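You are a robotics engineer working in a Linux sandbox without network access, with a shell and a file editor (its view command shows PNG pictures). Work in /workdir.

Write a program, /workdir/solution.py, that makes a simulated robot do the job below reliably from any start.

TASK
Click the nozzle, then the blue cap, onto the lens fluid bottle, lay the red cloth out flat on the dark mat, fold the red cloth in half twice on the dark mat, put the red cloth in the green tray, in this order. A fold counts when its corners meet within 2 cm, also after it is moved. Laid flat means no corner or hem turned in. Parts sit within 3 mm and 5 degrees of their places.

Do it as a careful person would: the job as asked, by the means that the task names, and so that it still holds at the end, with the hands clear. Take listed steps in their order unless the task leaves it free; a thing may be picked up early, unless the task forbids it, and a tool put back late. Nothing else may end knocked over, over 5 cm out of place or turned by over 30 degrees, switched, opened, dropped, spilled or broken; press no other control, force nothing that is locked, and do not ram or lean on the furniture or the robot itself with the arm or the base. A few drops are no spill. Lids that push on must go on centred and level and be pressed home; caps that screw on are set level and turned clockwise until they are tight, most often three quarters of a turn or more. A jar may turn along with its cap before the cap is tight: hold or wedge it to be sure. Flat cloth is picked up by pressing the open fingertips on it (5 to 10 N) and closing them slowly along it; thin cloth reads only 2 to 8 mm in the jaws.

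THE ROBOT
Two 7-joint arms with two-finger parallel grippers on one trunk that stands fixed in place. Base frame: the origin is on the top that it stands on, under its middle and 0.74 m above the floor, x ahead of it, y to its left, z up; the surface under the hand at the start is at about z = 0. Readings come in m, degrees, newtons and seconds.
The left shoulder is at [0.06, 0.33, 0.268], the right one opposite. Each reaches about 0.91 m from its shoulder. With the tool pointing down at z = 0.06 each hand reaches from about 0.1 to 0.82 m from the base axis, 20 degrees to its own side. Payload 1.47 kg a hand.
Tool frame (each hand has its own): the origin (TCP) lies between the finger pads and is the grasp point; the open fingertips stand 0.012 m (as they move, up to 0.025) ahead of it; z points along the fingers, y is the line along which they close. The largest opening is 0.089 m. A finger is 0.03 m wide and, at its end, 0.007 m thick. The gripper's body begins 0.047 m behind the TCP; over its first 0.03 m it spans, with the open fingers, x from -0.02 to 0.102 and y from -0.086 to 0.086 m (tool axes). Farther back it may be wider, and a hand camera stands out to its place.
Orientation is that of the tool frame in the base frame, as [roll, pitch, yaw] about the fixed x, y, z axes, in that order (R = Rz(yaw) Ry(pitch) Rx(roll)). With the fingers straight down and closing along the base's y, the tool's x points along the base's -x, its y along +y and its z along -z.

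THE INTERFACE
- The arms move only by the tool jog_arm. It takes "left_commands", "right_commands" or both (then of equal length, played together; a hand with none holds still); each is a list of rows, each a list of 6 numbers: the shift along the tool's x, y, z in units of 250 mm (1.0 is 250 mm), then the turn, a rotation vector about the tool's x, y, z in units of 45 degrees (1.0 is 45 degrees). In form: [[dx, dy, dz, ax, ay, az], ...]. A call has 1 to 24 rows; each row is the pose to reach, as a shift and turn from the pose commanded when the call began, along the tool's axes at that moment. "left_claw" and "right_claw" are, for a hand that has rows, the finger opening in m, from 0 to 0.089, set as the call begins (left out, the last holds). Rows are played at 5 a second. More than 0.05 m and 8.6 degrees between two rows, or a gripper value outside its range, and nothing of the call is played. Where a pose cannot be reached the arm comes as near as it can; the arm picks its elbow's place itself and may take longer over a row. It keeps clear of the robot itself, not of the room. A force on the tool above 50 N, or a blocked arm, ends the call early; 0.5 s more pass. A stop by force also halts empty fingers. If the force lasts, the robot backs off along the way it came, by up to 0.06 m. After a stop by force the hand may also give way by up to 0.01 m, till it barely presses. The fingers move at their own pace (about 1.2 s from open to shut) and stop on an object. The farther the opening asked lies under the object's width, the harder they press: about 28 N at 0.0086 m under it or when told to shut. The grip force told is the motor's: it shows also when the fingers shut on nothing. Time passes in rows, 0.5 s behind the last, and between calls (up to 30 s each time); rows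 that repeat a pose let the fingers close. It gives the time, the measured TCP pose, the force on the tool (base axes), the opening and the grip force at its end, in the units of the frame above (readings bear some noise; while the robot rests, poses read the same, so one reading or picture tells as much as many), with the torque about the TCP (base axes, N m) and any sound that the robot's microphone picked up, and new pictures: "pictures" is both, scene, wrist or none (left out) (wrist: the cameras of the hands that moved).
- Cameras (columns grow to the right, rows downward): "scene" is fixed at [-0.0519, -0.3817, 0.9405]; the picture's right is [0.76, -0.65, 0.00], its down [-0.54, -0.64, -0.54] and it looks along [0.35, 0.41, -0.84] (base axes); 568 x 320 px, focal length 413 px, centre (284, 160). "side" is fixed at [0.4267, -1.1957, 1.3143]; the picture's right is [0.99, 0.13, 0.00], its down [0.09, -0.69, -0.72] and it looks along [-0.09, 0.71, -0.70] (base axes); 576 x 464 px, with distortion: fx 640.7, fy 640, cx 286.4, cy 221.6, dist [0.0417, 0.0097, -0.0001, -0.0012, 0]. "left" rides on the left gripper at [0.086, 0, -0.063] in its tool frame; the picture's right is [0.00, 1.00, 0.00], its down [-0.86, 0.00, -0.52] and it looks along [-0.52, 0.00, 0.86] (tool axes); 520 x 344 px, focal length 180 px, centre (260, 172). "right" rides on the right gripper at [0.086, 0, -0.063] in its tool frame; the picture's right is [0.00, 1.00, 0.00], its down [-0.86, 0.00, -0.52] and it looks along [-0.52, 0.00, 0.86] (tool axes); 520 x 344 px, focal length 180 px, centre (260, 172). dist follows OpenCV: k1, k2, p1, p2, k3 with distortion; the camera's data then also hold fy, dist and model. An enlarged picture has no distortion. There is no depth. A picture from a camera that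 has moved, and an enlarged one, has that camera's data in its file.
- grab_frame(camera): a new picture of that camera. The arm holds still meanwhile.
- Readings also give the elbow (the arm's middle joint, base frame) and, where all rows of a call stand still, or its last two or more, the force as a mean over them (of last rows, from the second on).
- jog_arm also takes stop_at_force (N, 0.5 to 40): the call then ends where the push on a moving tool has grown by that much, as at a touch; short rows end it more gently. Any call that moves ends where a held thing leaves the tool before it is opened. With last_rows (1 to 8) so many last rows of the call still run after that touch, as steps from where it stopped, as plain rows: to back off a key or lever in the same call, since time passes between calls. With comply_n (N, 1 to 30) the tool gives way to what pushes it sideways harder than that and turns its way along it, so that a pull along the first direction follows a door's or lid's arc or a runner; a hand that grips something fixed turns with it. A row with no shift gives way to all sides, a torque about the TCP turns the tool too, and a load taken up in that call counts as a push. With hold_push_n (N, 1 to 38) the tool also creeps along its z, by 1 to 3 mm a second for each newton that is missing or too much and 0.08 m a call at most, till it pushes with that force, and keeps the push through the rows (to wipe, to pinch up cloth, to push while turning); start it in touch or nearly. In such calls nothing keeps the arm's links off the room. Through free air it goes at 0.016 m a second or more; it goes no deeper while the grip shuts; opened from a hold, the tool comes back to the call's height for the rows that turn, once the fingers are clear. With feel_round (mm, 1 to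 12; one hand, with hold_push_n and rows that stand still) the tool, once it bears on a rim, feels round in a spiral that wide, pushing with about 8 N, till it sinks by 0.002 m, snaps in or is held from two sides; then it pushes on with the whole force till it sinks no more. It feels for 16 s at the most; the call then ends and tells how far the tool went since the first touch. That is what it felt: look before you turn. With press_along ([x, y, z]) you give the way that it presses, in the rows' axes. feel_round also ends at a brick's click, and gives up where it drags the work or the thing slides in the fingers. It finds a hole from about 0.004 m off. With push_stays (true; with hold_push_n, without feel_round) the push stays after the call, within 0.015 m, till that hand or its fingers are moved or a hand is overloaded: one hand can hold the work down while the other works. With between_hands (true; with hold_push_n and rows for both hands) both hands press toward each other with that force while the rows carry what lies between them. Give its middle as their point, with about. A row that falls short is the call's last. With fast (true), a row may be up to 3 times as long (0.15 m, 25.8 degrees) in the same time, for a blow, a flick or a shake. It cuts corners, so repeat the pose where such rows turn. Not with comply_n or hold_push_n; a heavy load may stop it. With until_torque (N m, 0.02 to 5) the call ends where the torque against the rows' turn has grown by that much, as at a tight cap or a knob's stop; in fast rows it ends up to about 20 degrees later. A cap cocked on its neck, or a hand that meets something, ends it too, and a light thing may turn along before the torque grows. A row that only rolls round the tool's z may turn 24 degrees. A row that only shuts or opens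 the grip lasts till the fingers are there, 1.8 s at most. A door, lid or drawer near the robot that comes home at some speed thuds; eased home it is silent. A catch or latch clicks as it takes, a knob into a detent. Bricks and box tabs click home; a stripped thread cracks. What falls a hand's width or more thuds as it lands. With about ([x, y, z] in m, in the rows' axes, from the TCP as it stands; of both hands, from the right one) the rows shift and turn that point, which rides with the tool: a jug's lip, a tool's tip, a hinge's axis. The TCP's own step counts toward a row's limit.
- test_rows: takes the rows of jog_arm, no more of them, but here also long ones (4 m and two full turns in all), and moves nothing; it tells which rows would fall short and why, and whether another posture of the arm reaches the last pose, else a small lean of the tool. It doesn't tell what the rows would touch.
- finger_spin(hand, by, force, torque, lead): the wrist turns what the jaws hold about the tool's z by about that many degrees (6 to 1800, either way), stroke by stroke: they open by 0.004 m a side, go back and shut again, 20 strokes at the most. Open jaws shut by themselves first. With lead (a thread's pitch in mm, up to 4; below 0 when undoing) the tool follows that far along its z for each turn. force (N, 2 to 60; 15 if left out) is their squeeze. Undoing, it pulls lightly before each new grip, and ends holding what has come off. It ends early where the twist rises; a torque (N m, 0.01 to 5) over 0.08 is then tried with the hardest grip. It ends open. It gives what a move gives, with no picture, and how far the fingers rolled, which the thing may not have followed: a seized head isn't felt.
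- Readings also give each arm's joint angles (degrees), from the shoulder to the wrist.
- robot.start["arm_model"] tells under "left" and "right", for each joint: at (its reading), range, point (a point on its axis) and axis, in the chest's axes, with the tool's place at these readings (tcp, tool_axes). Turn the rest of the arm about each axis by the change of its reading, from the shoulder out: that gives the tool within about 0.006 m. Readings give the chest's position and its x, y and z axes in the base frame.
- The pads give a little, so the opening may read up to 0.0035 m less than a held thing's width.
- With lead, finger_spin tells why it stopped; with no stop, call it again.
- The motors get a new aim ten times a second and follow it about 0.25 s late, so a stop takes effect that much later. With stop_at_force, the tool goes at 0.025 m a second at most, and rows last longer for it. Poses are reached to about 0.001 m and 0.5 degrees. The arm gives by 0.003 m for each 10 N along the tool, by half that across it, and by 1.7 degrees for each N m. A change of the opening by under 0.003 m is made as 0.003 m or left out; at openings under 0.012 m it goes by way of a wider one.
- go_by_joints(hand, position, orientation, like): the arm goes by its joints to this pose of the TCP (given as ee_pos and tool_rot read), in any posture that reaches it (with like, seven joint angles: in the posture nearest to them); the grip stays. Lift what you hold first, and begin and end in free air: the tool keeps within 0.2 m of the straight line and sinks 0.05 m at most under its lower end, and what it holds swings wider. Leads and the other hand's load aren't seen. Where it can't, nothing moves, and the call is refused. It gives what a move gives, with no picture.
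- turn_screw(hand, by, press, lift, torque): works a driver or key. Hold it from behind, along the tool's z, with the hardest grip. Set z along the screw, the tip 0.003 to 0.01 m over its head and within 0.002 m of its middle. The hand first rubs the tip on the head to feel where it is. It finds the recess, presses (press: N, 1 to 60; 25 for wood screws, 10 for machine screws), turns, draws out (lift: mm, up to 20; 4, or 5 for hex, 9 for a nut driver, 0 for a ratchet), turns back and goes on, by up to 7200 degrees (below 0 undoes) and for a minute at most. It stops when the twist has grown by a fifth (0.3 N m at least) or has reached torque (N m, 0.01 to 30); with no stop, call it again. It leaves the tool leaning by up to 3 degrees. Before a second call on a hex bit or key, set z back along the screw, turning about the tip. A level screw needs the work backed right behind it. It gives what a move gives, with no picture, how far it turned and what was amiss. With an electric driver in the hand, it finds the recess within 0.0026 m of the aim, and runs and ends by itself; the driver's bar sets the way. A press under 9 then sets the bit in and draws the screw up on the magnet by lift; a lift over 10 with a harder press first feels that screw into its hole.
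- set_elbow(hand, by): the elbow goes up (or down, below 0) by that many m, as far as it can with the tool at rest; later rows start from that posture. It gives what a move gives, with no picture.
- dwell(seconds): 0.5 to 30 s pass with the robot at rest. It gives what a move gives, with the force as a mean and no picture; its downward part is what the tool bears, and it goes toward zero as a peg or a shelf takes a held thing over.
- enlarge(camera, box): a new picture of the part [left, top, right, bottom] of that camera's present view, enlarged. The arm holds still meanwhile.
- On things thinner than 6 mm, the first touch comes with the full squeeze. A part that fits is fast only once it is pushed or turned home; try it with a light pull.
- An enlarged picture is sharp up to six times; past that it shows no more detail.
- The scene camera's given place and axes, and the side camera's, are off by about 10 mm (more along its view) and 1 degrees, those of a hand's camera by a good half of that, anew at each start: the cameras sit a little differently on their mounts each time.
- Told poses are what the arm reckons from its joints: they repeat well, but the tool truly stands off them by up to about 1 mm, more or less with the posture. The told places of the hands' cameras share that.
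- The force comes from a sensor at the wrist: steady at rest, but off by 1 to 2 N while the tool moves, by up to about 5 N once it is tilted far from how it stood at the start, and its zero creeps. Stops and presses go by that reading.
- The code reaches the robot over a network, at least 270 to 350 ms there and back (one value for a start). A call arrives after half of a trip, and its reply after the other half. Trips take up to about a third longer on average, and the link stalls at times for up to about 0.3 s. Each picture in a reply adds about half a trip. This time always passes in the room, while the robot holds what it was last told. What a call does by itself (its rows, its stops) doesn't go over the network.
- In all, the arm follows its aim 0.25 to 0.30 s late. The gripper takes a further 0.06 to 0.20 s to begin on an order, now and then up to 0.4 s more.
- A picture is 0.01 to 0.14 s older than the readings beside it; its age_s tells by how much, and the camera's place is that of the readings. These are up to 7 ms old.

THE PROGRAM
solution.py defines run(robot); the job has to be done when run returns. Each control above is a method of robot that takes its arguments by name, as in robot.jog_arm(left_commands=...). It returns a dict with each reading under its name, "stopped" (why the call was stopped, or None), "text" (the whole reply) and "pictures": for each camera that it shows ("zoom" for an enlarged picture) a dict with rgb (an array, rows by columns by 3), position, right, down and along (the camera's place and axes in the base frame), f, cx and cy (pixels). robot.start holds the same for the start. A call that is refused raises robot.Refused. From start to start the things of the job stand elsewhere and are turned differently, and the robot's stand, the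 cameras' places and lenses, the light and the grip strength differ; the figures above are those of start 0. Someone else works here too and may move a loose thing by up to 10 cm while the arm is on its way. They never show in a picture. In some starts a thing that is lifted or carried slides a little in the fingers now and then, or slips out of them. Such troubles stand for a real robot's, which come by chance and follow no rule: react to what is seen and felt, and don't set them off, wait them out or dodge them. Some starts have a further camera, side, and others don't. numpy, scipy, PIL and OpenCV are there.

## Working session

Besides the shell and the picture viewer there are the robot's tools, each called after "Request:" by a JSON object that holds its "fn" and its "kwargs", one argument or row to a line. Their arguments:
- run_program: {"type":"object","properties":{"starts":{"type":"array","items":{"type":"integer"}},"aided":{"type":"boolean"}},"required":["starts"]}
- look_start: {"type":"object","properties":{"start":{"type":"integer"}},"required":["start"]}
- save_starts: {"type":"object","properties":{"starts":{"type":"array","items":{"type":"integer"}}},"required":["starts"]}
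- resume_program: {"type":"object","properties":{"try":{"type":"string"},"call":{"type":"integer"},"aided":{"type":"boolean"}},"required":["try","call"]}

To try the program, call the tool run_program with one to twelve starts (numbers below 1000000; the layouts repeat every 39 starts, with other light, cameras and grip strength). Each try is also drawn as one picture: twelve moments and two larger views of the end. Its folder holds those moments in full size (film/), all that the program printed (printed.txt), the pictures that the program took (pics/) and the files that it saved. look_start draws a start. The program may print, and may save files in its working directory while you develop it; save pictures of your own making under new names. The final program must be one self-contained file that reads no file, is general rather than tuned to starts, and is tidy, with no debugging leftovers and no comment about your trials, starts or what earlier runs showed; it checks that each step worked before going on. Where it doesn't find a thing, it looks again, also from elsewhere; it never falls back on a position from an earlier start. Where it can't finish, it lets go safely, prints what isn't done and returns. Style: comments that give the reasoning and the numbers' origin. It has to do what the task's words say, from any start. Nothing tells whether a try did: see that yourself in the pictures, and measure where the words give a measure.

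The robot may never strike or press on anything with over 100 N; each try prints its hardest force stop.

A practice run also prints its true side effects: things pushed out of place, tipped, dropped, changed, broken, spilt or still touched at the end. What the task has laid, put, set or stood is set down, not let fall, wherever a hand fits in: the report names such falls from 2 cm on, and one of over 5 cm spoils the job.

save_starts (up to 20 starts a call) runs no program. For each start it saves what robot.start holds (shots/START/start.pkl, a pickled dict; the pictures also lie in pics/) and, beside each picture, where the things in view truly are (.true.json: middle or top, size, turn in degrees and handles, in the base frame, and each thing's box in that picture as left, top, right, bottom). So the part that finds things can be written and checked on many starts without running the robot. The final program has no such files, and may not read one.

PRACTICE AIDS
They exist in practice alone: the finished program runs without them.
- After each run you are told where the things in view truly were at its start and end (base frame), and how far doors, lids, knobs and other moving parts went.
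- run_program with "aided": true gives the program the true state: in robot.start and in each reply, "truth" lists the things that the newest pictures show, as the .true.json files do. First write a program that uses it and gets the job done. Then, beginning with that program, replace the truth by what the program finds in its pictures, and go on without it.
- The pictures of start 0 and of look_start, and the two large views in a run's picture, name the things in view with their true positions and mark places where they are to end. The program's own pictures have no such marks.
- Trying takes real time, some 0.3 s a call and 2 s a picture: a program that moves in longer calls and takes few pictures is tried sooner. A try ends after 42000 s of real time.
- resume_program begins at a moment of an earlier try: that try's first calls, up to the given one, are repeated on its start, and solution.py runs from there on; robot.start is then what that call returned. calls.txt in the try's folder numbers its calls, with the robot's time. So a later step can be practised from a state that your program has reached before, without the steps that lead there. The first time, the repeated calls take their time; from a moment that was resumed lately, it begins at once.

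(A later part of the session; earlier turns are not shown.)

```bash
cd /workdir && cat tools/flow.py && python3 tools/flow.py 061 | cut -c1-1500
```

```text
import sys,glob,re
for d in sorted(glob.glob(f'/workdir/runs/{sys.argv[1]}*'),key=lambda d:(len(d),d)):
    o=[]
    for l in open(d+'/log.txt'):
        w=l.split()
        if not w: continue
        if w[0]=='LOOK': o.append('|%.0f'%(100*(float(w[w.index('open')+1]) or float(w[w.index('area')+1])*.96)))
        elif w[0]=='PAIR': o.append('p'+w[1][0]+w[2][0]+('o' if w[-1]=='True' else ''))
        elif w[0]=='SWEEP': o.append('x' if float(w[2])<0 else 'sw')
        elif w[0]=='PINCH': o.append('('+' '.join('%.0f'%(float(x)*1e4) for x in re.findall(r"t', ([0-9.]+)",l))+')')
        elif w[0]=='TAUT': o.append('t'+w[1][2:4])
        elif w[0]=='PICK' and w[1] in('first','deep'): o.append(w[2])
        elif w[0]=='PICK' and w[1]=='pre': o.append('P' if w[2]=='1' else 'L')
        elif w[0]=='WAY': o.append('+' if w[1]=='1' else '-')
        elif w[0]=='FETCH': o.append('F')
        elif w[0]=='SLIDE': o.append('sl')
        elif w[0]=='EXC': o.append('EXC')
        elif w[0]=='STAGE': o.append('<'+w[1][0].upper()+(w[3]+'!'*(w[4]=='False') if len(w)>3 else '')+'>')
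    print(d.split('start')[1]+':',re.sub(r'(x ){2,}','xx ',' '.join(o)))
4: |28 p3h p3h + (32 21) t14 |34 p3h + (36 21) t19 |48 p3N + (40 0) (116) t27 |69 p32 + (25 21) t21 |71 p3N + (21 21) t25 |66 pN2 - (21 15) t27 |79 p23 + (25 15) t23 |91 sw |93 sw |94 sw |95 sw |96 pcc + (21 21) t29 |94 sw |95 sw |96 <F> (21 21) |51 <S35!> |51 p30 - (15 21) t24 |92 sw |95 sw |95 pcco + (21 21) t27 |88 pcc - (21 101) t26 |90 sw |95 sw |97 sw |98 sw |99 <F> (21 21) |51 <S10> (25 29) |27 <P14> (29) |27 <T13>
12: |30 p3h + (31 0) (0) |33 p2h p2h - (81 29) t22 |55 p3N + (23 21) t23 |78 p32 + (21 21) t27 |93 x pcco + (21 21) t25 |77 x pcc - (21 21) t24 |87 x |93 x sw |94 sw |94 sw |96 pcc + (21 21) t27 |91 sw |91 pcc + (21 21) t24 |95 sw |95 sw |96 <F> (21 21) |50 <S10> (23 36) (23 65) (23 65) (23 36) (23 57) (23 60) (23 36) (23 36) (23 39) (23 36) |26 <P11> (29) |26 <T11>
13: |31 p3h + (28 20) t19 |58 p32 - (20 20) t23 |93 sw |94 sw |95 sw |97 x sw |97 sw |99 <F> (20 20) |51 <S4> (16 20) (28 20) (28 20) (24 20) (28 20) (24 20) (24 20) (32 20) (24 20) (20 92) (20 112) (20 28) |29 <P73!> |29 F (24) (28) (28) (32) (28) |24 pNh + (28 92) t11 |27 p03 - (24 28) t19 |29 pN3 + (72 28) t22 |60 p10 - (20 24) t26 |93 sw |92 sw |94 x sw |95 x sw |94 x sw |94
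20: |31 p30 + (31 19) t23 |52 pN2 - (19 41) t21 |79 pcc + (19 19) t23 |71 pN0 + (19 0) (31) t25 |68 p12 - (19 19) t26 |91 sw |93 sw |94 x sw |94 sw |94 x sw |94 x sw |94 sw |98 <F> (19 19) |50 <S8> (24 36) (31 19) (43 41) (36 103) (24 31) (24 36) (48 103) (36 113) (41 103) (43 103) (48 101) (43 108) (48 103) (24 101) (41 101) (24 113) |50 <A16> (36 96) (48 96) (24 96) (24 101) (41 113) (43 103) (24 103) (53 113) (43 103) (24 103) (31 101) (24 29) |28 <P29!> |28
21: |30 p3h + (60 20) t17 |49 p32 - (20 24) t25 |89 pcc + (0 24) (32) t25 |72 p03 - (20 20) t26 |92 sw |94 sw |96 <F> (20 20) |50 <S34> (44 32) (24 56) (24 40) (24 20) (56 20) (32 20) (24 28) (24 112) (36 104) (24 100) (32 108) (24 116) (24 108) (24 108) (20 116) (24 108) |47 <A28!> |47 p02 - (16 20) t28 |83 pcc + (20 20) t28 |96 sw |97 <F> (20 20) |52 <S15> (32 20) (24 20) (36 20) (24 20) (24 20) (24 20) (24 20) (36 20) (20 20) (20 20) (16 20) (20 20) (20 20) (16 20) (20 20) (20 20) |30 <P112!> |30
22: |28 p3h + (35 20) t13 |33 p2h - (29 15) t25 |38 p0h + (20 24) t15 |32 p02 - (24 20) t33 |41 pN2 - (15 24) t32 |38 F (20) |35 pN2 + (20 15) t23 |58 p2N - (99 20) t20 |68 pNN + (33 55) t19 |69 pN0 + (20 0) (20) t18 |59 p12 + (24 20) t18 |61 p1N + (20 29) t25 |43 F (20) |49 pNN + (20 24) t22 |58 pNN - (24 15) t17 |35 p2h + (44 88) t17 |56 pN0 + (24 20) t20 |58 p01 - (108 20) t21 |69 pNN + (20 20) t19 |72 p3N + (15 20) t22 |69 p32 - (20 20) t23 |82 pcc + (53 20) t23 |89
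23: |30 F (29) |32 p3h - (25 29) t12 |43 p03 - (22 25) t19 |60 p0N + (25 29) t25 |44 pN3 - (36 22) t23 |56 pNN + (29 25) t19 |55 F (22) |27 pNh + (32 79) t15 |38 p0h - (22 22) t12 |63 pN0 + (14 22) t23 |58 p0h + (32 25) t13 |38 p0h - (22 22) t14 |58 pNN + (58 22) t20 |45 F (25) (68) (22) |36 p0h + (22 25) t13 |38 p0h - (22 22) t14 |72 p10 + (22 14) t23 |89 x |93 sw |93 sw |92 pcc + (22 22) t26 |94 sw |93 sw |93 sw |93 pcco + (22 22) t27 |76
25: |28 p3h + (52 20) t18 |43 p02 - (28 20) t33 |39 p3h + (24 44) t17 |40 p32 + (32 24) t20 |41 F (28) (28) (28) (28) (52) |35 p32 + (20 20) t17 |34 p2h - (32 20) t15 |37 p3h + (24 20) t17 |75 pcc + (16 20) t29 |85 sw |82 sw |82 sw |82 pcc + (20 40) t17 |81 sw |81 x |84 x |84 sw |84 sw |84 x |85 pcco - (36 20) t23 |71 sw |71 pcc + (24 20) t21 |72 pNN - (28 16) t20 |76 pcc + (20 44) t24 |81 sw |81 sw |80 pcco + (20 48) t24 |60
27: |27 p3h + (60 20) t17 |37 p3h + (56 20) t15 |35 p3h - (20 20) t10 |54 p01 + (24 20) t23 |91 x |94 sw |97 sw |99 <F> (20 20) |51 <S4> (27 20) (52 27) (52 108) (27 32) (40 96) (27 108) (27 112) (24 36) (24 120) (24 40) |27 <P22!> |28 F (20) |37 pN3 + (24 32) t20 |41 p30 - (24 20) t23 |46 p30 - (80 20) t25 |81 pcc + (116 20) t25 |94 sw |95 sw |93
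28: |31 p3h + (36 20) t18 |58 p32 - (20 20) t23 |92 x |92 x |95 sw |97 sw |98 <F> (17 20) |52 <S28> (23 26) (23 89) (23 33) (40 106) (23 109) (23 109) (23 109) (23 33) (23 106) (33 109) (23 106) (23 106) (23 109) (23 109) (23 40) |27 <P26!> |27 F (20) |34 p3h + (20 20) t13 |48 p3N - (20 20) t20 |83 pcc - (20 23) t25 |88 sw |91 x |93 sw |94 sw |97 <F> (20 20) |51 <S4> (23 36) |27 <P9> |27
29: |33 F (21) |38 p3h - (23 21) t14 |41 p03 + (21 21) t25 |95 sw |94 sw |95 sw |97 sw |97 <F> (21 21) |51 <S13> (48 21) (48 21) (53 21) (48 21) (37 28) (23 99) (23 103) (32 113) (39 113) (44 113) (23 115) (23 99) (23 103) (23 113) (23 115) (23 115) |50 <A15> (37 113) (28 92) (28 103) (28 113) (28 99) (28 103) (44 32) |29 <P30!> |29 F (28) (55) (37) (37) (39) |24
30: |22 pNN + (27 20) t24 |43 p21 - (20 20) t27 |83 pcc + (20 20) t26 |95 sw |95 sw |96 sw |98 sw |100 <F> (20 20) |50 <S10> (23 20) (23 20) (39 20) (23 20) (23 23) (23 23) (23 31) (23 23) (20 27) (20 27) |28 <P37!> |28 F (27) (35) (47) (43) (39) |35 p12 - (86 20) t23 |37 p2h + (27 20) t10 |34 p21 - (20 20) t25 |72 pN0 + (20 16) t23 |86 sw |89 sw |95 pcc - (20 20) t26 |97 sw |97
```

```bash
cd /workdir && for s in 4 12 13 20 21 27 28 29 30; do echo "== $s"; grep -h '^TRY\|TRY ' runs/061_start$s/log.txt | cut -c1-150; done
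```

```text
== 4
TRY 0 slow op 45 in 5 ridge 21 w 25 29 g 28 | w0 44 g0 1 f0 4.4 drawn [19, 20, 18, 18] before 3 -2 len 292 293 mid 0.5 2.8
== 12
TRY 0 slow op 45 in 13 ridge 21 w 23 36 g 28 | w0 57 g0 2 f0 4.6 drawn [19, 19, 20, 17] before -2 4 len 287 288 mid 4.4 1.6
TRY 1 soft op 41 in 13 ridge 21 w 23 65 g 3 | w0 65 g0 2 f0 2.0 drawn [16, 17, 13, 13] before -2 1 len 283 282 mid 5.2 3.4
TRY 2 slow op 45 in 13 ridge 21 w 23 65 g 4 | w0 65 g0 4 f0 3.7 drawn [16, 17, 14, 13] before -2 2 len 284 284 mid 4.8 2.7
TRY 3 soft op 41 in 5 ridge 21 w 23 36 g 28 | w0 68 g0 3 f0 1.1 drawn [19, 19, 15, 14] before -3 1 len 284 283 mid 5.1 3.0
TRY 4 soft op 45 in 13 ridge 21 w 23 57 g 5 | w0 57 g0 5 f0 0.7 drawn [21, 22, 12, 12] before -2 1 len 285 284 mid 7.7 6.2
TRY 5 low op 41 in 13 ridge 21 w 23 60 g 6 | w0 140 g0 0 f0 3.4 drawn [15, 14, 16, 15] before -4 2 len 281 279 mid 3.4 0.6
TRY 6 slow op 45 in 5 ridge 21 w 23 36 g 27 | w0 60 g0 4 f0 3.3 drawn [16, 16, 16, 16] before -3 1 len 284 283 mid 3.7 1.6
TRY 7 pre op 45 in 5 ridge 21 w 23 36 g 28 | w0 65 g0 6 f0 6.0 drawn [19, 20, 15, 14] before -4 1 len 285 283 mid 5.5 3.0
TRY 8 low op 41 in 13 ridge 21 w 23 39 g 28 | w0 65 g0 6 f0 1.3 drawn [17, 18, 18, 17] before -4 2 len 284 282 mid 3.4 0.6
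TRY 9 nip op 41 in 5 ridge 21 w 23 36 g 28 | w0 52 g0 13 f0 5.8 drawn [17, 18, 14, 13] before -3 2 len 283 282 mid 3.7 1.3
== 13
TRY 0 low op 45 in 13 ridge 20 w 16 20 g 28 | w0 60 g0 0 f0 2.7 drawn [11, 15, 24, 16] before 0 3 len 289 292 mid 0.5 -1.2
TRY 1 nip op 45 in 5 ridge 20 w 28 20 g 28 | w0 44 g0 2 f0 5.9 drawn [6, 11, 11, 11] before 0 -1 len 280 279 mid 1.7 2.3
TRY 2 slow op 41 in 5 ridge 20 w 28 20 g 28 | w0 44 g0 1 f0 4.7 drawn [12, 14, 10, 9] before -5 -2 len 286 279 mid 5.4 4.1
TRY 3 slow op 45 in 25 ridge 20 w 24 20 g 28 | w0 48 g0 1 f0 3.0 drawn [9, 12, 14, 14] before -2 -4 len 289 283 mid -0.4 0.2
TRY 4 pre op 41 in 5 ridge 20 w 28 20 g 27 | w0 52 g0 1 f0 6.0 drawn [13, 11, 11, 11] before -6 -5 len 292 281 mid 3.4 3.1
TRY 5 soft op 41 in 13 ridge 20 w 24 20 g 28 | w0 60 g0 0 f0 2.2 drawn [9, 14, 15, 12] before -2 -6 len 290 282 mid 0.9 2.9
TRY 6 soft op 41 in 5 ridge 20 w 24 20 g 28 | w0 56 g0 0 f0 2.0 drawn [12, 13, 11, 13] before -4 -11 len 293 279 mid 1.4 4.9
TRY 7 pre op 45 in 13 ridge 20 w 32 20 g 28 | w0 48 g0 0 f0 5.9 drawn [16, 17, 13, 16] before -3 -11 len 295 280 mid -1.4 2.8
TRY 8 pre op 41 in 25 ridge 20 w 24 20 g 28 | w0 56 g0 2 f0 7.3 drawn [2, 10, 16, 16] before -1 -9 len 288 278 mid -5.0 -1.1
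TRY 9 low op 45 in 5 ridge 20 w 20 92 g 28 | w0 112 g0 17 f0 3.7 drawn [26, 26, 20, 19] before 4 -9 len 289 284 mid -11.2 -4.6
TRY 10 pre op 45 in 13 ridge 20 w 20 112 g 18 | w0 112 g0 18 f0 6.9 drawn [18, 18, 18, 17] before 5 -9 len 280 276 mid -16.0 -9.0
TRY 11 pre op 45 in 5 ridge 20 w 20 28 g 28 | w0 44 g0 3 f0 7.2 drawn [22, 23, 22, 18] before 5 -10 len 277 273 mid -18.7 -11.2
== 20
TRY 0 pre op 45 in 25 ridge 19 w 24 36 g 28 | w0 77 g0 11 f0 7.4 drawn [17, 16, 18, 19] before 3 -8 len 295 290 mid -3.2 2.3
TRY 1 nip op 41 in 13 ridge 19 w 31 19 g 28 | w0 53 g0 2 f0 6.3 drawn [9, 10, 19, 12] before 1 -6 len 294 288 mid -8.1 -4.5
TRY 2 low op 45 in 25 ridge 19 w 43 41 g 6 | w0 41 g0 6 f0 3.1 drawn [15, 18, 32, 24] before 0 -11 len 294 283 mid -5.2 0.2
TRY 3 low op 45 in 25 ridge 19 w 36 103 g 28 | w0 103 g0 28 f0 2.9 drawn [17, 15, 18, 18] before -3 -15 len 295 277 mid -1.9 4.4
TRY 4 nip op 41 in 13 ridge 19 w 24 31 g 28 | w0 60 g0 2 f0 5.4 drawn [19, 19, 21, 20] before -1 -15 len 295 278 mid -1.9 5.4
TRY 5 nip op 41 in 5 ridge 19 w 24 36 g 5 | w0 36 g0 5 f0 6.8 drawn [16, 16, 21, 22] before 0 -17 len 295 278 mid -3.8 4.5
TRY 6 nip op 45 in 25 ridge 19 w 48 103 g 28 | w0 103 g0 28 f0 5.7 drawn [15, 16, 17, 17] before 1 -16 len 292 278 mid -2.9 5.7
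TRY 7 pre op 41 in 5 ridge 19 w 36 113 g 18 | w0 113 g0 18 f0 7.3 drawn [13, 13, 17, 16] before 1 -15 len 289 274 mid -0.9 7.1
TRY 8 pre op 45 in 5 ridge 19 w 41 103 g 28 | w0 103 g0 28 f0 7.8 drawn [16, 17, 19, 18] before 1 -15 len 295 281 mid -0.6 7.7
TRY 9 nip op 45 in 25 ridge 19 w 43 103 g 28 | w0 103 g0 27 f0 6.3 drawn [19, 19, 17, 17] before 1 -16 len 295 281 mid -0.2 8.4
TRY 10 pre op 45 in 13 ridge 19 w 48 101 g 28 | w0 103 g0 29 f0 6.4 drawn [16, 17, 19, 19] before 1 -16 len 295 280 mid 0.9 9.5
TRY 11 slow op 41 in 13 ridge 19 w 43 108 g 22 | w0 108 g0 21 f0 3.4 drawn [16, 16, 17, 17] before 0 -15 len 293 278 mid 0.7 8.5
TRY 12 pre op 45 in 25 ridge 19 w 48 103 g 28 | w0 103 g0 28 f0 5.9 drawn [17, 17, 19, 18] before 1 -15 len 293 279 mid -0.8 7.4
TRY 13 slow op 41 in 13 ridge 19 w 24 101 g 21 | w0 103 g0 21 f0 4.4 drawn [21, 21, 12, 12] before 1 -15 len 284 270 mid 1.3 9.5
TRY 14 pre op 45 in 25 ridge 19 w 41 101 g 24 | w0 115 g0 12 f0 5.8 drawn [17, 17, 21, 20] before 1 -15 len 293 279 mid -5.1 3.2
TRY 15 nip op 41 in 13 ridge 19 w 24 113 g 18 | w0 113 g0 18 f0 6.5 drawn [17, 17, 17, 16] before 1 -16 len 293 279 mid -2.0 6.6
TRY 0 pre op 41 in 5 ridge 19 w 36 96 g 28 | w0 108 g0 19 f0 6.1 drawn [13, 14, 19, 18] before 3 -15 len 293 280 mid -1.8 7.2
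TRY 1 slow op 41 in 5 ridge 19 w 48 96 g 28 | w0 103 g0 20 f0 5.2 drawn [17, 17, 18, 18] before 1 -16 len 296 281 mid -1.1 7.5
TRY 2 soft op 45 in 25 ridge 19 w 24 96 g 23 | w0 115 g0 10 f0 1.7 drawn [19, 19, 24, 21] before 2 -15 len 294 281 mid -2.4 5.8
TRY 3 low op 41 in 5 ridge 19 w 24 101 g 21 | w0 103 g0 19 f0 2.5 drawn [19, 18, 18, 18] before 1 -17 len 295 280 mid -1.8 7.2
TRY 4 slow op 45 in 13 ridge 19 w 41 113 g 21 | w0 113 g0 22 f0 5.2 drawn [14, 15, 15, 16] before 2 -18 len 293 277 mid -3.4 6.3
TRY 5 slow op 45 in 13 ridge 19 w 43 103 g 28 | w0 103 g0 28 f0 4.9 drawn [15, 15, 17, 17] before 1 -17 len 293 278 mid -2.8 6.2
TRY 6 nip op 41 in 5 ridge 19 w 24 103 g 28 | w0 103 g0 28 f0 6.5 drawn [17, 17, 17, 17] before 1 -17 len 294 279 mid -2.7 6.2
TRY 7 soft op 41 in 13 ridge 19 w 53 113 g 20 | w0 113 g0 20 f0 2.2 drawn [15, 16, 19, 18] before 1 -16 len 295 280 mid -3.1 5.5
TRY 8 soft op 45 in 5 ridge 19 w 43 103 g 27 | w0 103 g0 28 f0 0.6 drawn [15, 16, 18, 14] before 1 -15 len 294 280 mid -2.4 5.9
TRY 9 nip op 45 in 25 ridge 19 w 24 103 g 23 | w0 103 g0 23 f0 6.0 drawn [15, 14, 17, 17] before 0 -17 len 292 275 mid -3.9 4.7
TRY 10 pre op 41 in 5 ridge 19 w 31 101 g 25 | w0 115 g0 12 f0 6.4 drawn [18, 19, 14, 16] before 2 -17 len 290 276 mid -0.5 9.1
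TRY 11 nip op 41 in 25 ridge 19 w 24 29 g 28 | w0 41 g0 4 f0 5.7 drawn [17, 17, 20, 19] before 2 -15 len 291 278 mid -2.5 5.9
== 21
TRY 0 soft op 41 in 5 ridge 20 w 44 32 g 28 | w0 48 g0 10 f0 0.7 drawn [18, 21, 22, 20] before 17 -0 len 278 294 mid -8.0 0.5
TRY 1 low op 41 in 13 ridge 20 w 24 56 g 5 | w0 44 g0 19 f0 2.6 drawn [14, 14, 18, 17] before 15 -1 len 273 287 mid -8.2 0.2
TRY 2 pre op 41 in 13 ridge 20 w 24 40 g 7 | w0 40 g0 8 f0 6.1 drawn [13, 13, 18, 17] before 15 -2 len 273 287 mid -8.6 -0.2
TRY 3 soft op 45 in 25 ridge 20 w 24 20 g 28 | w0 52 g0 0 f0 2.6 drawn [8, 10, 14, 9] before 14 -2 len 270 282 mid -9.1 -1.1
TRY 4 low op 41 in 5 ridge 20 w 56 20 g 27 | w0 48 g0 0 f0 2.7 drawn [11, 11, 11, 12] before 12 -6 len 274 280 mid -8.6 0.2
TRY 5 pre op 45 in 13 ridge 20 w 32 20 g 28 | w0 44 g0 13 f0 7.2 drawn [12, 9, 25, 19] before 10 -5 len 269 275 mid -8.9 -1.1
TRY 6 soft op 41 in 13 ridge 20 w 24 28 g 27 | w0 64 g0 2 f0 2.0 drawn [13, 23, 9, 13] before 13 -9 len 259 264 mid -6.4 4.4
TRY 7 soft op 41 in 13 ridge 20 w 24 112 g 18 | w0 116 g0 18 f0 0.7 drawn [10, 9, 14, 13] before 3 -4 len 264 263 mid -8.8 -5.2
TRY 8 low op 41 in 25 ridge 20 w 36 104 g 28 | w0 116 g0 16 f0 2.6 drawn [7, 7, 16, 17] before 5 -4 len 267 267 mid -14.4 -10.0
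TRY 9 soft op 45 in 5 ridge 20 w 24 100 g 28 | w0 112 g0 16 f0 2.4 drawn [9, 9, 20, 20] before 6 -3 len 268 270 mid -17.7 -13.1
TRY 10 soft op 45 in 25 ridge 20 w 32 108 g 28 | w0 116 g0 17 f0 2.4 drawn [1, 0, 18, 18] before 5 -3 len 262 263 mid -19.2 -14.9
TRY 11 low op 41 in 5 ridge 20 w 24 116 g 17 | w0 116 g0 17 f0 2.4 drawn [-1, -3, 16, 16] before 5 -3 len 261 262 mid -18.1 -13.9
TRY 12 low op 45 in 25 ridge 20 w 24 108 g 28 | w0 116 g0 17 f0 2.4 drawn [3, 5, 19, 19] before 7 -3 len 263 267 mid -17.4 -12.1
TRY 13 pre op 41 in 5 ridge 20 w 24 108 g 28 | w0 120 g0 16 f0 6.6 drawn [0, -1, 16, 15] before 6 -3 len 262 265 mid -17.1 -13.0
TRY 14 soft op 45 in 13 ridge 20 w 20 116 g 17 | w0 116 g0 17 f0 2.3 drawn [2, 4, 16, 15] before 7 -2 len 260 265 mid -15.2 -10.7
TRY 15 nip op 41 in 5 ridge 20 w 24 108 g 28 | w0 116 g0 17 f0 6.4 drawn [0, 0, 15, 16] before 6 -3 len 260 263 mid -17.0 -12.0
TRY 0 low op 41 in 13 ridge 20 w 32 20 g 28 | w0 60 g0 0 f0 2.8 drawn [4, 14, 21, 10] before -8 1 len 295 288 mid 0.2 -3.9
TRY 1 nip op 41 in 5 ridge 20 w 24 20 g 28 | w0 52 g0 0 f0 6.2 drawn [11, 13, 8, 9] before -11 -10 len 297 276 mid 1.3 0.7
TRY 2 pre op 41 in 25 ridge 20 w 36 20 g 28 | w0 48 g0 2 f0 7.9 drawn [8, 8, 12, 10] before -11 -8 len 295 276 mid -1.1 -2.5
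TRY 3 nip op 45 in 25 ridge 20 w 24 20 g 28 | w0 44 g0 0 f0 6.0 drawn [9, 10, 10, 10] before -11 -10 len 296 275 mid -0.4 -0.7
TRY 4 soft op 45 in 5 ridge 20 w 24 20 g 28 | w0 60 g0 0 f0 2.2 drawn [8, 8, 13, 12] before -11 -10 len 295 275 mid -2.9 -3.2
TRY 5 slow op 41 in 13 ridge 20 w 24 20 g 28 | w0 56 g0 1 f0 4.5 drawn [5, 8, 14, 12] before -9 -12 len 295 274 mid -3.2 -2.1
TRY 6 soft op 41 in 25 ridge 20 w 24 20 g 16 | w0 20 g0 14 f0 1.6 drawn [6, 11, 8, 9] before -12 -14 len 298 272 mid -0.7 0.1
TRY 7 pre op 41 in 25 ridge 20 w 36 20 g 28 | w0 56 g0 0 f0 6.4 drawn [2, 9, 14, 17] before -12 -13 len 298 273 mid 1.2 1.8
TRY 8 pre op 41 in 25 ridge 20 w 20 20 g 28 | w0 32 g0 0 f0 6.6 drawn [5, 12, 10, 10] before -14 -11 len 298 274 mid 4.9 3.3
TRY 9 nip op 41 in 13 ridge 20 w 20 20 g 28 | w0 48 g0 0 f0 6.9 drawn [6, 7, 11, 12] before -15 -10 len 298 273 mid 0.8 -2.0
TRY 10 soft op 41 in 25 ridge 20 w 16 20 g 28 | w0 52 g0 0 f0 2.0 drawn [5, 8, 7, 4] before -15 -8 len 296 273 mid 5.2 1.4
TRY 11 slow op 45 in 13 ridge 20 w 20 20 g 28 | w0 76 g0 0 f0 3.3 drawn [7, 12, 18, 23] before -13 -9 len 298 276 mid 3.9 2.1
TRY 12 nip op 41 in 5 ridge 20 w 20 20 g 27 | w0 60 g0 2 f0 7.2 drawn [8, 15, 9, 3] before -14 -4 len 297 278 mid 7.3 2.3
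TRY 13 nip op 41 in 13 ridge 20 w 16 20 g 28 | w0 60 g0 0 f0 7.4 drawn [6, 8, 10, 11] before -18 -9 len 296 269 mid 4.8 0.2
TRY 14 slow op 41 in 13 ridge 20 w 20 20 g 28 | w0 20 g0 13 f0 3.0 drawn [9, 13, 8, 11] before -20 -7 len 298 272 mid 10.2 3.7
TRY 15 low op 41 in 5 ridge 20 w 20 20 g 28 | w0 44 g0 0 f0 2.6 drawn [7, 14, 11, 8] before -11 -4 len 294 279 mid 2.0 -1.1
== 27
TRY 0 slow op 41 in 25 ridge 20 w 27 20 g 28 | w0 52 g0 0 f0 4.5 drawn [15, 17, 19, 17] before 0 0 len 295 295 mid 0.4 0.5
TRY 1 soft op 45 in 13 ridge 20 w 52 27 g 28 | w0 44 g0 0 f0 1.9 drawn [20, 20, 16, 16] before -2 -2 len 293 289 mid 0.8 0.9
TRY 2 nip op 45 in 13 ridge 20 w 52 108 g 22 | w0 112 g0 22 f0 6.7 drawn [16, 17, 23, 23] before -1 -1 len 290 288 mid 4.7 4.8
TRY 3 pre op 45 in 13 ridge 20 w 27 32 g 9 | w0 32 g0 9 f0 5.3 drawn [20, 20, 21, 20] before -2 -1 len 280 277 mid 7.0 6.7
TRY 4 low op 41 in 13 ridge 20 w 40 96 g 28 | w0 108 g0 17 f0 2.9 drawn [16, 16, 22, 16] before -1 -3 len 287 283 mid 5.9 6.7
TRY 5 slow op 41 in 13 ridge 20 w 27 108 g 17 | w0 108 g0 17 f0 3.7 drawn [16, 16, 19, 19] before -2 -8 len 292 282 mid 4.4 7.3
TRY 6 soft op 45 in 13 ridge 20 w 27 112 g 19 | w0 112 g0 18 f0 1.2 drawn [19, 19, 21, 20] before -2 -7 len 293 284 mid 5.4 8.0
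TRY 7 pre op 41 in 25 ridge 20 w 24 36 g 28 | w0 80 g0 11 f0 9.0 drawn [21, 21, 26, 29] before -3 -8 len 294 283 mid 5.1 7.7
TRY 8 slow op 45 in 13 ridge 20 w 24 120 g 28 | w0 124 g0 28 f0 5.1 drawn [16, 16, 8, 7] before -2 5 len 263 266 mid 12.3 8.7
TRY 9 slow op 41 in 13 ridge 20 w 24 40 g 28 | w0 60 g0 3 f0 2.7 drawn [18, 18, 29, 19] before -2 4 len 281 282 mid 8.2 5.4
== 28
TRY 0 slow op 41 in 13 ridge 18 w 23 26 g 28 | w0 40 g0 2 f0 2.7 drawn [25, 26, 24, 20] before -11 8 len 294 290 mid 3.6 -5.9
TRY 1 pre op 45 in 5 ridge 18 w 23 89 g 28 | w0 109 g0 17 f0 7.3 drawn [21, 20, 20, 20] before -14 3 len 294 284 mid 0.5 -7.8
TRY 2 soft op 41 in 5 ridge 18 w 23 33 g 28 | w0 53 g0 2 f0 1.5 drawn [19, 20, 22, 21] before -12 4 len 292 284 mid -0.7 -8.6
TRY 3 low op 45 in 5 ridge 18 w 40 106 g 22 | w0 109 g0 22 f0 2.8 drawn [19, 19, 16, 16] before -12 2 len 294 283 mid 0.0 -6.9
TRY 4 low op 41 in 5 ridge 18 w 23 109 g 21 | w0 109 g0 21 f0 2.5 drawn [18, 18, 20, 19] before -11 2 len 294 286 mid -1.0 -7.6
TRY 5 nip op 45 in 5 ridge 18 w 23 109 g 23 | w0 109 g0 23 f0 6.5 drawn [18, 18, 19, 19] before -10 2 len 296 288 mid -1.8 -7.6
TRY 6 slow op 45 in 5 ridge 18 w 23 109 g 21 | w0 109 g0 21 f0 3.2 drawn [18, 18, 20, 20] before -10 2 len 296 288 mid -1.8 -7.6
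TRY 7 soft op 41 in 5 ridge 18 w 23 33 g 28 | w0 50 g0 1 f0 0.3 drawn [19, 24, 25, 25] before -9 2 len 294 287 mid -2.4 -8.0
TRY 8 pre op 45 in 13 ridge 18 w 23 106 g 28 | w0 109 g0 28 f0 8.1 drawn [19, 18, 18, 17] before -14 2 len 293 280 mid 1.7 -6.3
TRY 9 low op 45 in 13 ridge 18 w 33 109 g 27 | w0 109 g0 28 f0 4.1 drawn [19, 18, 18, 18] before -14 2 len 293 281 mid 0.2 -7.4
TRY 10 nip op 41 in 13 ridge 18 w 23 106 g 28 | w0 106 g0 28 f0 6.8 drawn [19, 18, 18, 18] before -13 1 len 294 283 mid -0.4 -7.4
TRY 11 pre op 45 in 5 ridge 18 w 23 106 g 28 | w0 106 g0 27 f0 6.6 drawn [18, 18, 18, 17] before -13 2 len 293 282 mid 0.2 -7.1
TRY 12 slow op 41 in 13 ridge 18 w 23 109 g 23 | w0 109 g0 23 f0 5.0 drawn [18, 18, 19, 19] before -13 2 len 293 282 mid -1.2 -8.5
TRY 13 soft op 45 in 13 ridge 18 w 23 109 g 28 | w0 109 g0 28 f0 0.7 drawn [21, 21, 19, 21] before -12 0 len 296 284 mid -0.4 -6.7
TRY 14 soft op 41 in 5 ridge 18 w 23 40 g 3 | w0 43 g0 4 f0 0.8 drawn [23, 22, 22, 22] before -12 1 len 296 285 mid -0.4 -7.0
TRY 0 pre op 45 in 13 ridge 20 w 23 36 g 28 | w0 40 g0 16 f0 7.4 drawn [18, 18, 19, 18] before -4 4 len 290 291 mid 1.6 -2.3
== 29
TRY 0 soft op 45 in 5 ridge 21 w 48 21 g 28 | w0 32 g0 0 f0 1.1 drawn [8, 17, 20, 11] before 4 -6 len 296 294 mid -4.2 0.8
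TRY 1 low op 45 in 25 ridge 21 w 48 21 g 28 | w0 44 g0 0 f0 1.6 drawn [10, 14, 10, 12] before -3 -16 len 298 280 mid -2.5 3.8
TRY 2 nip op 41 in 5 ridge 21 w 53 21 g 28 | w0 44 g0 2 f0 7.4 drawn [12, 12, 12, 13] before -4 -14 len 297 279 mid -2.0 2.7
TRY 3 soft op 41 in 5 ridge 21 w 48 21 g 28 | w0 39 g0 0 f0 1.2 drawn [4, 9, 11, 11] before -3 -13 len 291 275 mid -4.5 0.3
TRY 4 pre op 41 in 5 ridge 21 w 37 28 g 28 | w0 48 g0 2 f0 5.6 drawn [26, 23, 16, 16] before -2 -12 len 295 281 mid -8.2 -3.1
TRY 5 slow op 41 in 5 ridge 21 w 23 99 g 28 | w0 108 g0 18 f0 4.4 drawn [15, 14, 15, 14] before 0 -12 len 290 278 mid -13.7 -7.6
TRY 6 slow op 45 in 25 ridge 21 w 23 103 g 28 | w0 113 g0 18 f0 4.3 drawn [21, 21, 18, 17] before 1 -12 len 294 283 mid -14.5 -7.6
TRY 7 soft op 41 in 13 ridge 21 w 32 113 g 18 | w0 113 g0 18 f0 0.9 drawn [14, 15, 19, 18] before 2 -12 len 292 282 mid -16.8 -9.6
TRY 8 pre op 45 in 13 ridge 21 w 39 113 g 20 | w0 113 g0 20 f0 7.0 drawn [14, 15, 19, 19] before 1 -13 len 293 281 mid -15.8 -8.6
TRY 9 pre op 41 in 5 ridge 21 w 44 113 g 20 | w0 113 g0 20 f0 7.6 drawn [18, 17, 14, 14] before 1 -13 len 292 279 mid -12.8 -5.9
TRY 10 nip op 45 in 25 ridge 21 w 23 115 g 18 | w0 115 g0 18 f0 6.1 drawn [19, 18, 17, 16] before 1 -13 len 292 280 mid -14.8 -7.8
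TRY 11 slow op 41 in 13 ridge 21 w 23 99 g 28 | w0 113 g0 17 f0 4.1 drawn [15, 15, 20, 20] before 1 -13 len 294 282 mid -16.9 -9.6
TRY 12 slow op 45 in 13 ridge 21 w 23 103 g 28 | w0 113 g0 18 f0 5.5 drawn [19, 17, 18, 20] before 0 -14 len 296 282 mid -15.6 -8.7
TRY 13 nip op 45 in 5 ridge 21 w 23 113 g 20 | w0 113 g0 20 f0 5.5 drawn [16, 16, 17, 17] before 1 -13 len 293 281 mid -15.5 -8.2
TRY 14 pre op 41 in 5 ridge 21 w 23 115 g 18 | w0 115 g0 18 f0 7.4 drawn [14, 15, 17, 16] before 1 -13 len 291 279 mid -14.8 -7.6
TRY 15 pre op 45 in 13 ridge 21 w 23 115 g 20 | w0 115 g0 20 f0 7.2 drawn [15, 14, 16, 16] before 1 -13 len 293 281 mid -14.1 -7.2
TRY 0 low op 41 in 25 ridge 21 w 37 113 g 21 | w0 115 g0 20 f0 2.8 drawn [18, 18, 19, 18] before 0 -13 len 294 281 mid -1.5 5.3
TRY 1 slow op 45 in 25 ridge 21 w 28 92 g 28 | w0 113 g0 18 f0 4.0 drawn [17, 16, 26, 24] before -0 -12 len 296 283 mid -2.8 3.3
TRY 2 pre op 41 in 5 ridge 21 w 28 103 g 18 | w0 108 g0 19 f0 7.3 drawn [19, 20, 12, 13] before -0 -14 len 288 274 mid 3.7 10.8
TRY 3 pre op 45 in 25 ridge 21 w 28 113 g 20 | w0 113 g0 20 f0 6.6 drawn [18, 18, 20, 20] before -0 -13 len 296 282 mid -1.7 4.8
TRY 4 slow op 45 in 13 ridge 21 w 28 99 g 28 | w0 113 g0 17 f0 3.7 drawn [16, 16, 24, 24] before 0 -13 len 296 283 mid -2.0 4.7
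TRY 5 low op 41 in 25 ridge 21 w 28 103 g 28 | w0 113 g0 18 f0 3.2 drawn [21, 21, 17, 17] before -0 -14 len 296 282 mid 2.0 8.7
TRY 6 nip op 41 in 25 ridge 21 w 44 32 g 28 | w0 53 g0 5 f0 6.8 drawn [18, 19, 31, 32] before -0 -14 len 298 283 mid -1.8 5.1
== 30
TRY 0 soft op 45 in 13 ridge 20 w 23 20 g 28 | w0 51 g0 0 f0 1.5 drawn [14, 17, 29, 25] before 5 -1 len 294 298 mid -4.3 -1.7
TRY 1 slow op 41 in 5 ridge 20 w 23 20 g 28 | w0 51 g0 1 f0 4.1 drawn [-9, 9, 17, 15] before 22 -1 len 265 286 mid -13.4 -1.7
TRY 2 nip op 41 in 5 ridge 20 w 39 20 g 27 | w0 39 g0 0 f0 6.0 drawn [0, 0, 16, 16] before 8 -3 len 273 279 mid -13.9 -8.4
TRY 3 slow op 41 in 25 ridge 20 w 23 20 g 28 | w0 47 g0 0 f0 4.3 drawn [-4, -4, 20, 17] before 8 -3 len 269 273 mid -17.1 -11.4
TRY 4 slow op 41 in 25 ridge 20 w 23 23 g 28 | w0 47 g0 0 f0 4.6 drawn [15, 12, 20, 13] before 9 -1 len 274 281 mid -2.0 3.0
TRY 5 nip op 41 in 25 ridge 20 w 23 23 g 28 | w0 55 g0 3 f0 5.3 drawn [17, 17, 22, 18] before 9 -3 len 281 286 mid -0.3 5.4
TRY 6 pre op 45 in 25 ridge 20 w 23 31 g 7 | w0 105 g0 14 f0 5.9 drawn [19, 25, 20, 22] before 9 -8 len 273 274 mid -1.5 7.3
TRY 7 nip op 41 in 25 ridge 20 w 23 23 g 28 | w0 109 g0 16 f0 7.5 drawn [14, 13, 14, 19] before 8 -5 len 265 268 mid 1.2 7.8
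TRY 8 pre op 41 in 13 ridge 20 w 20 27 g 25 | w0 70 g0 3 f0 7.0 drawn [15, 19, 24, 21] before 8 -1 len 282 289 mid 4.6 8.8
TRY 9 nip op 45 in 13 ridge 20 w 20 27 g 28 | w0 55 g0 3 f0 5.8 drawn [12, 13, 30, 23] before 6 -1 len 262 266 mid 6.7 10.3
```

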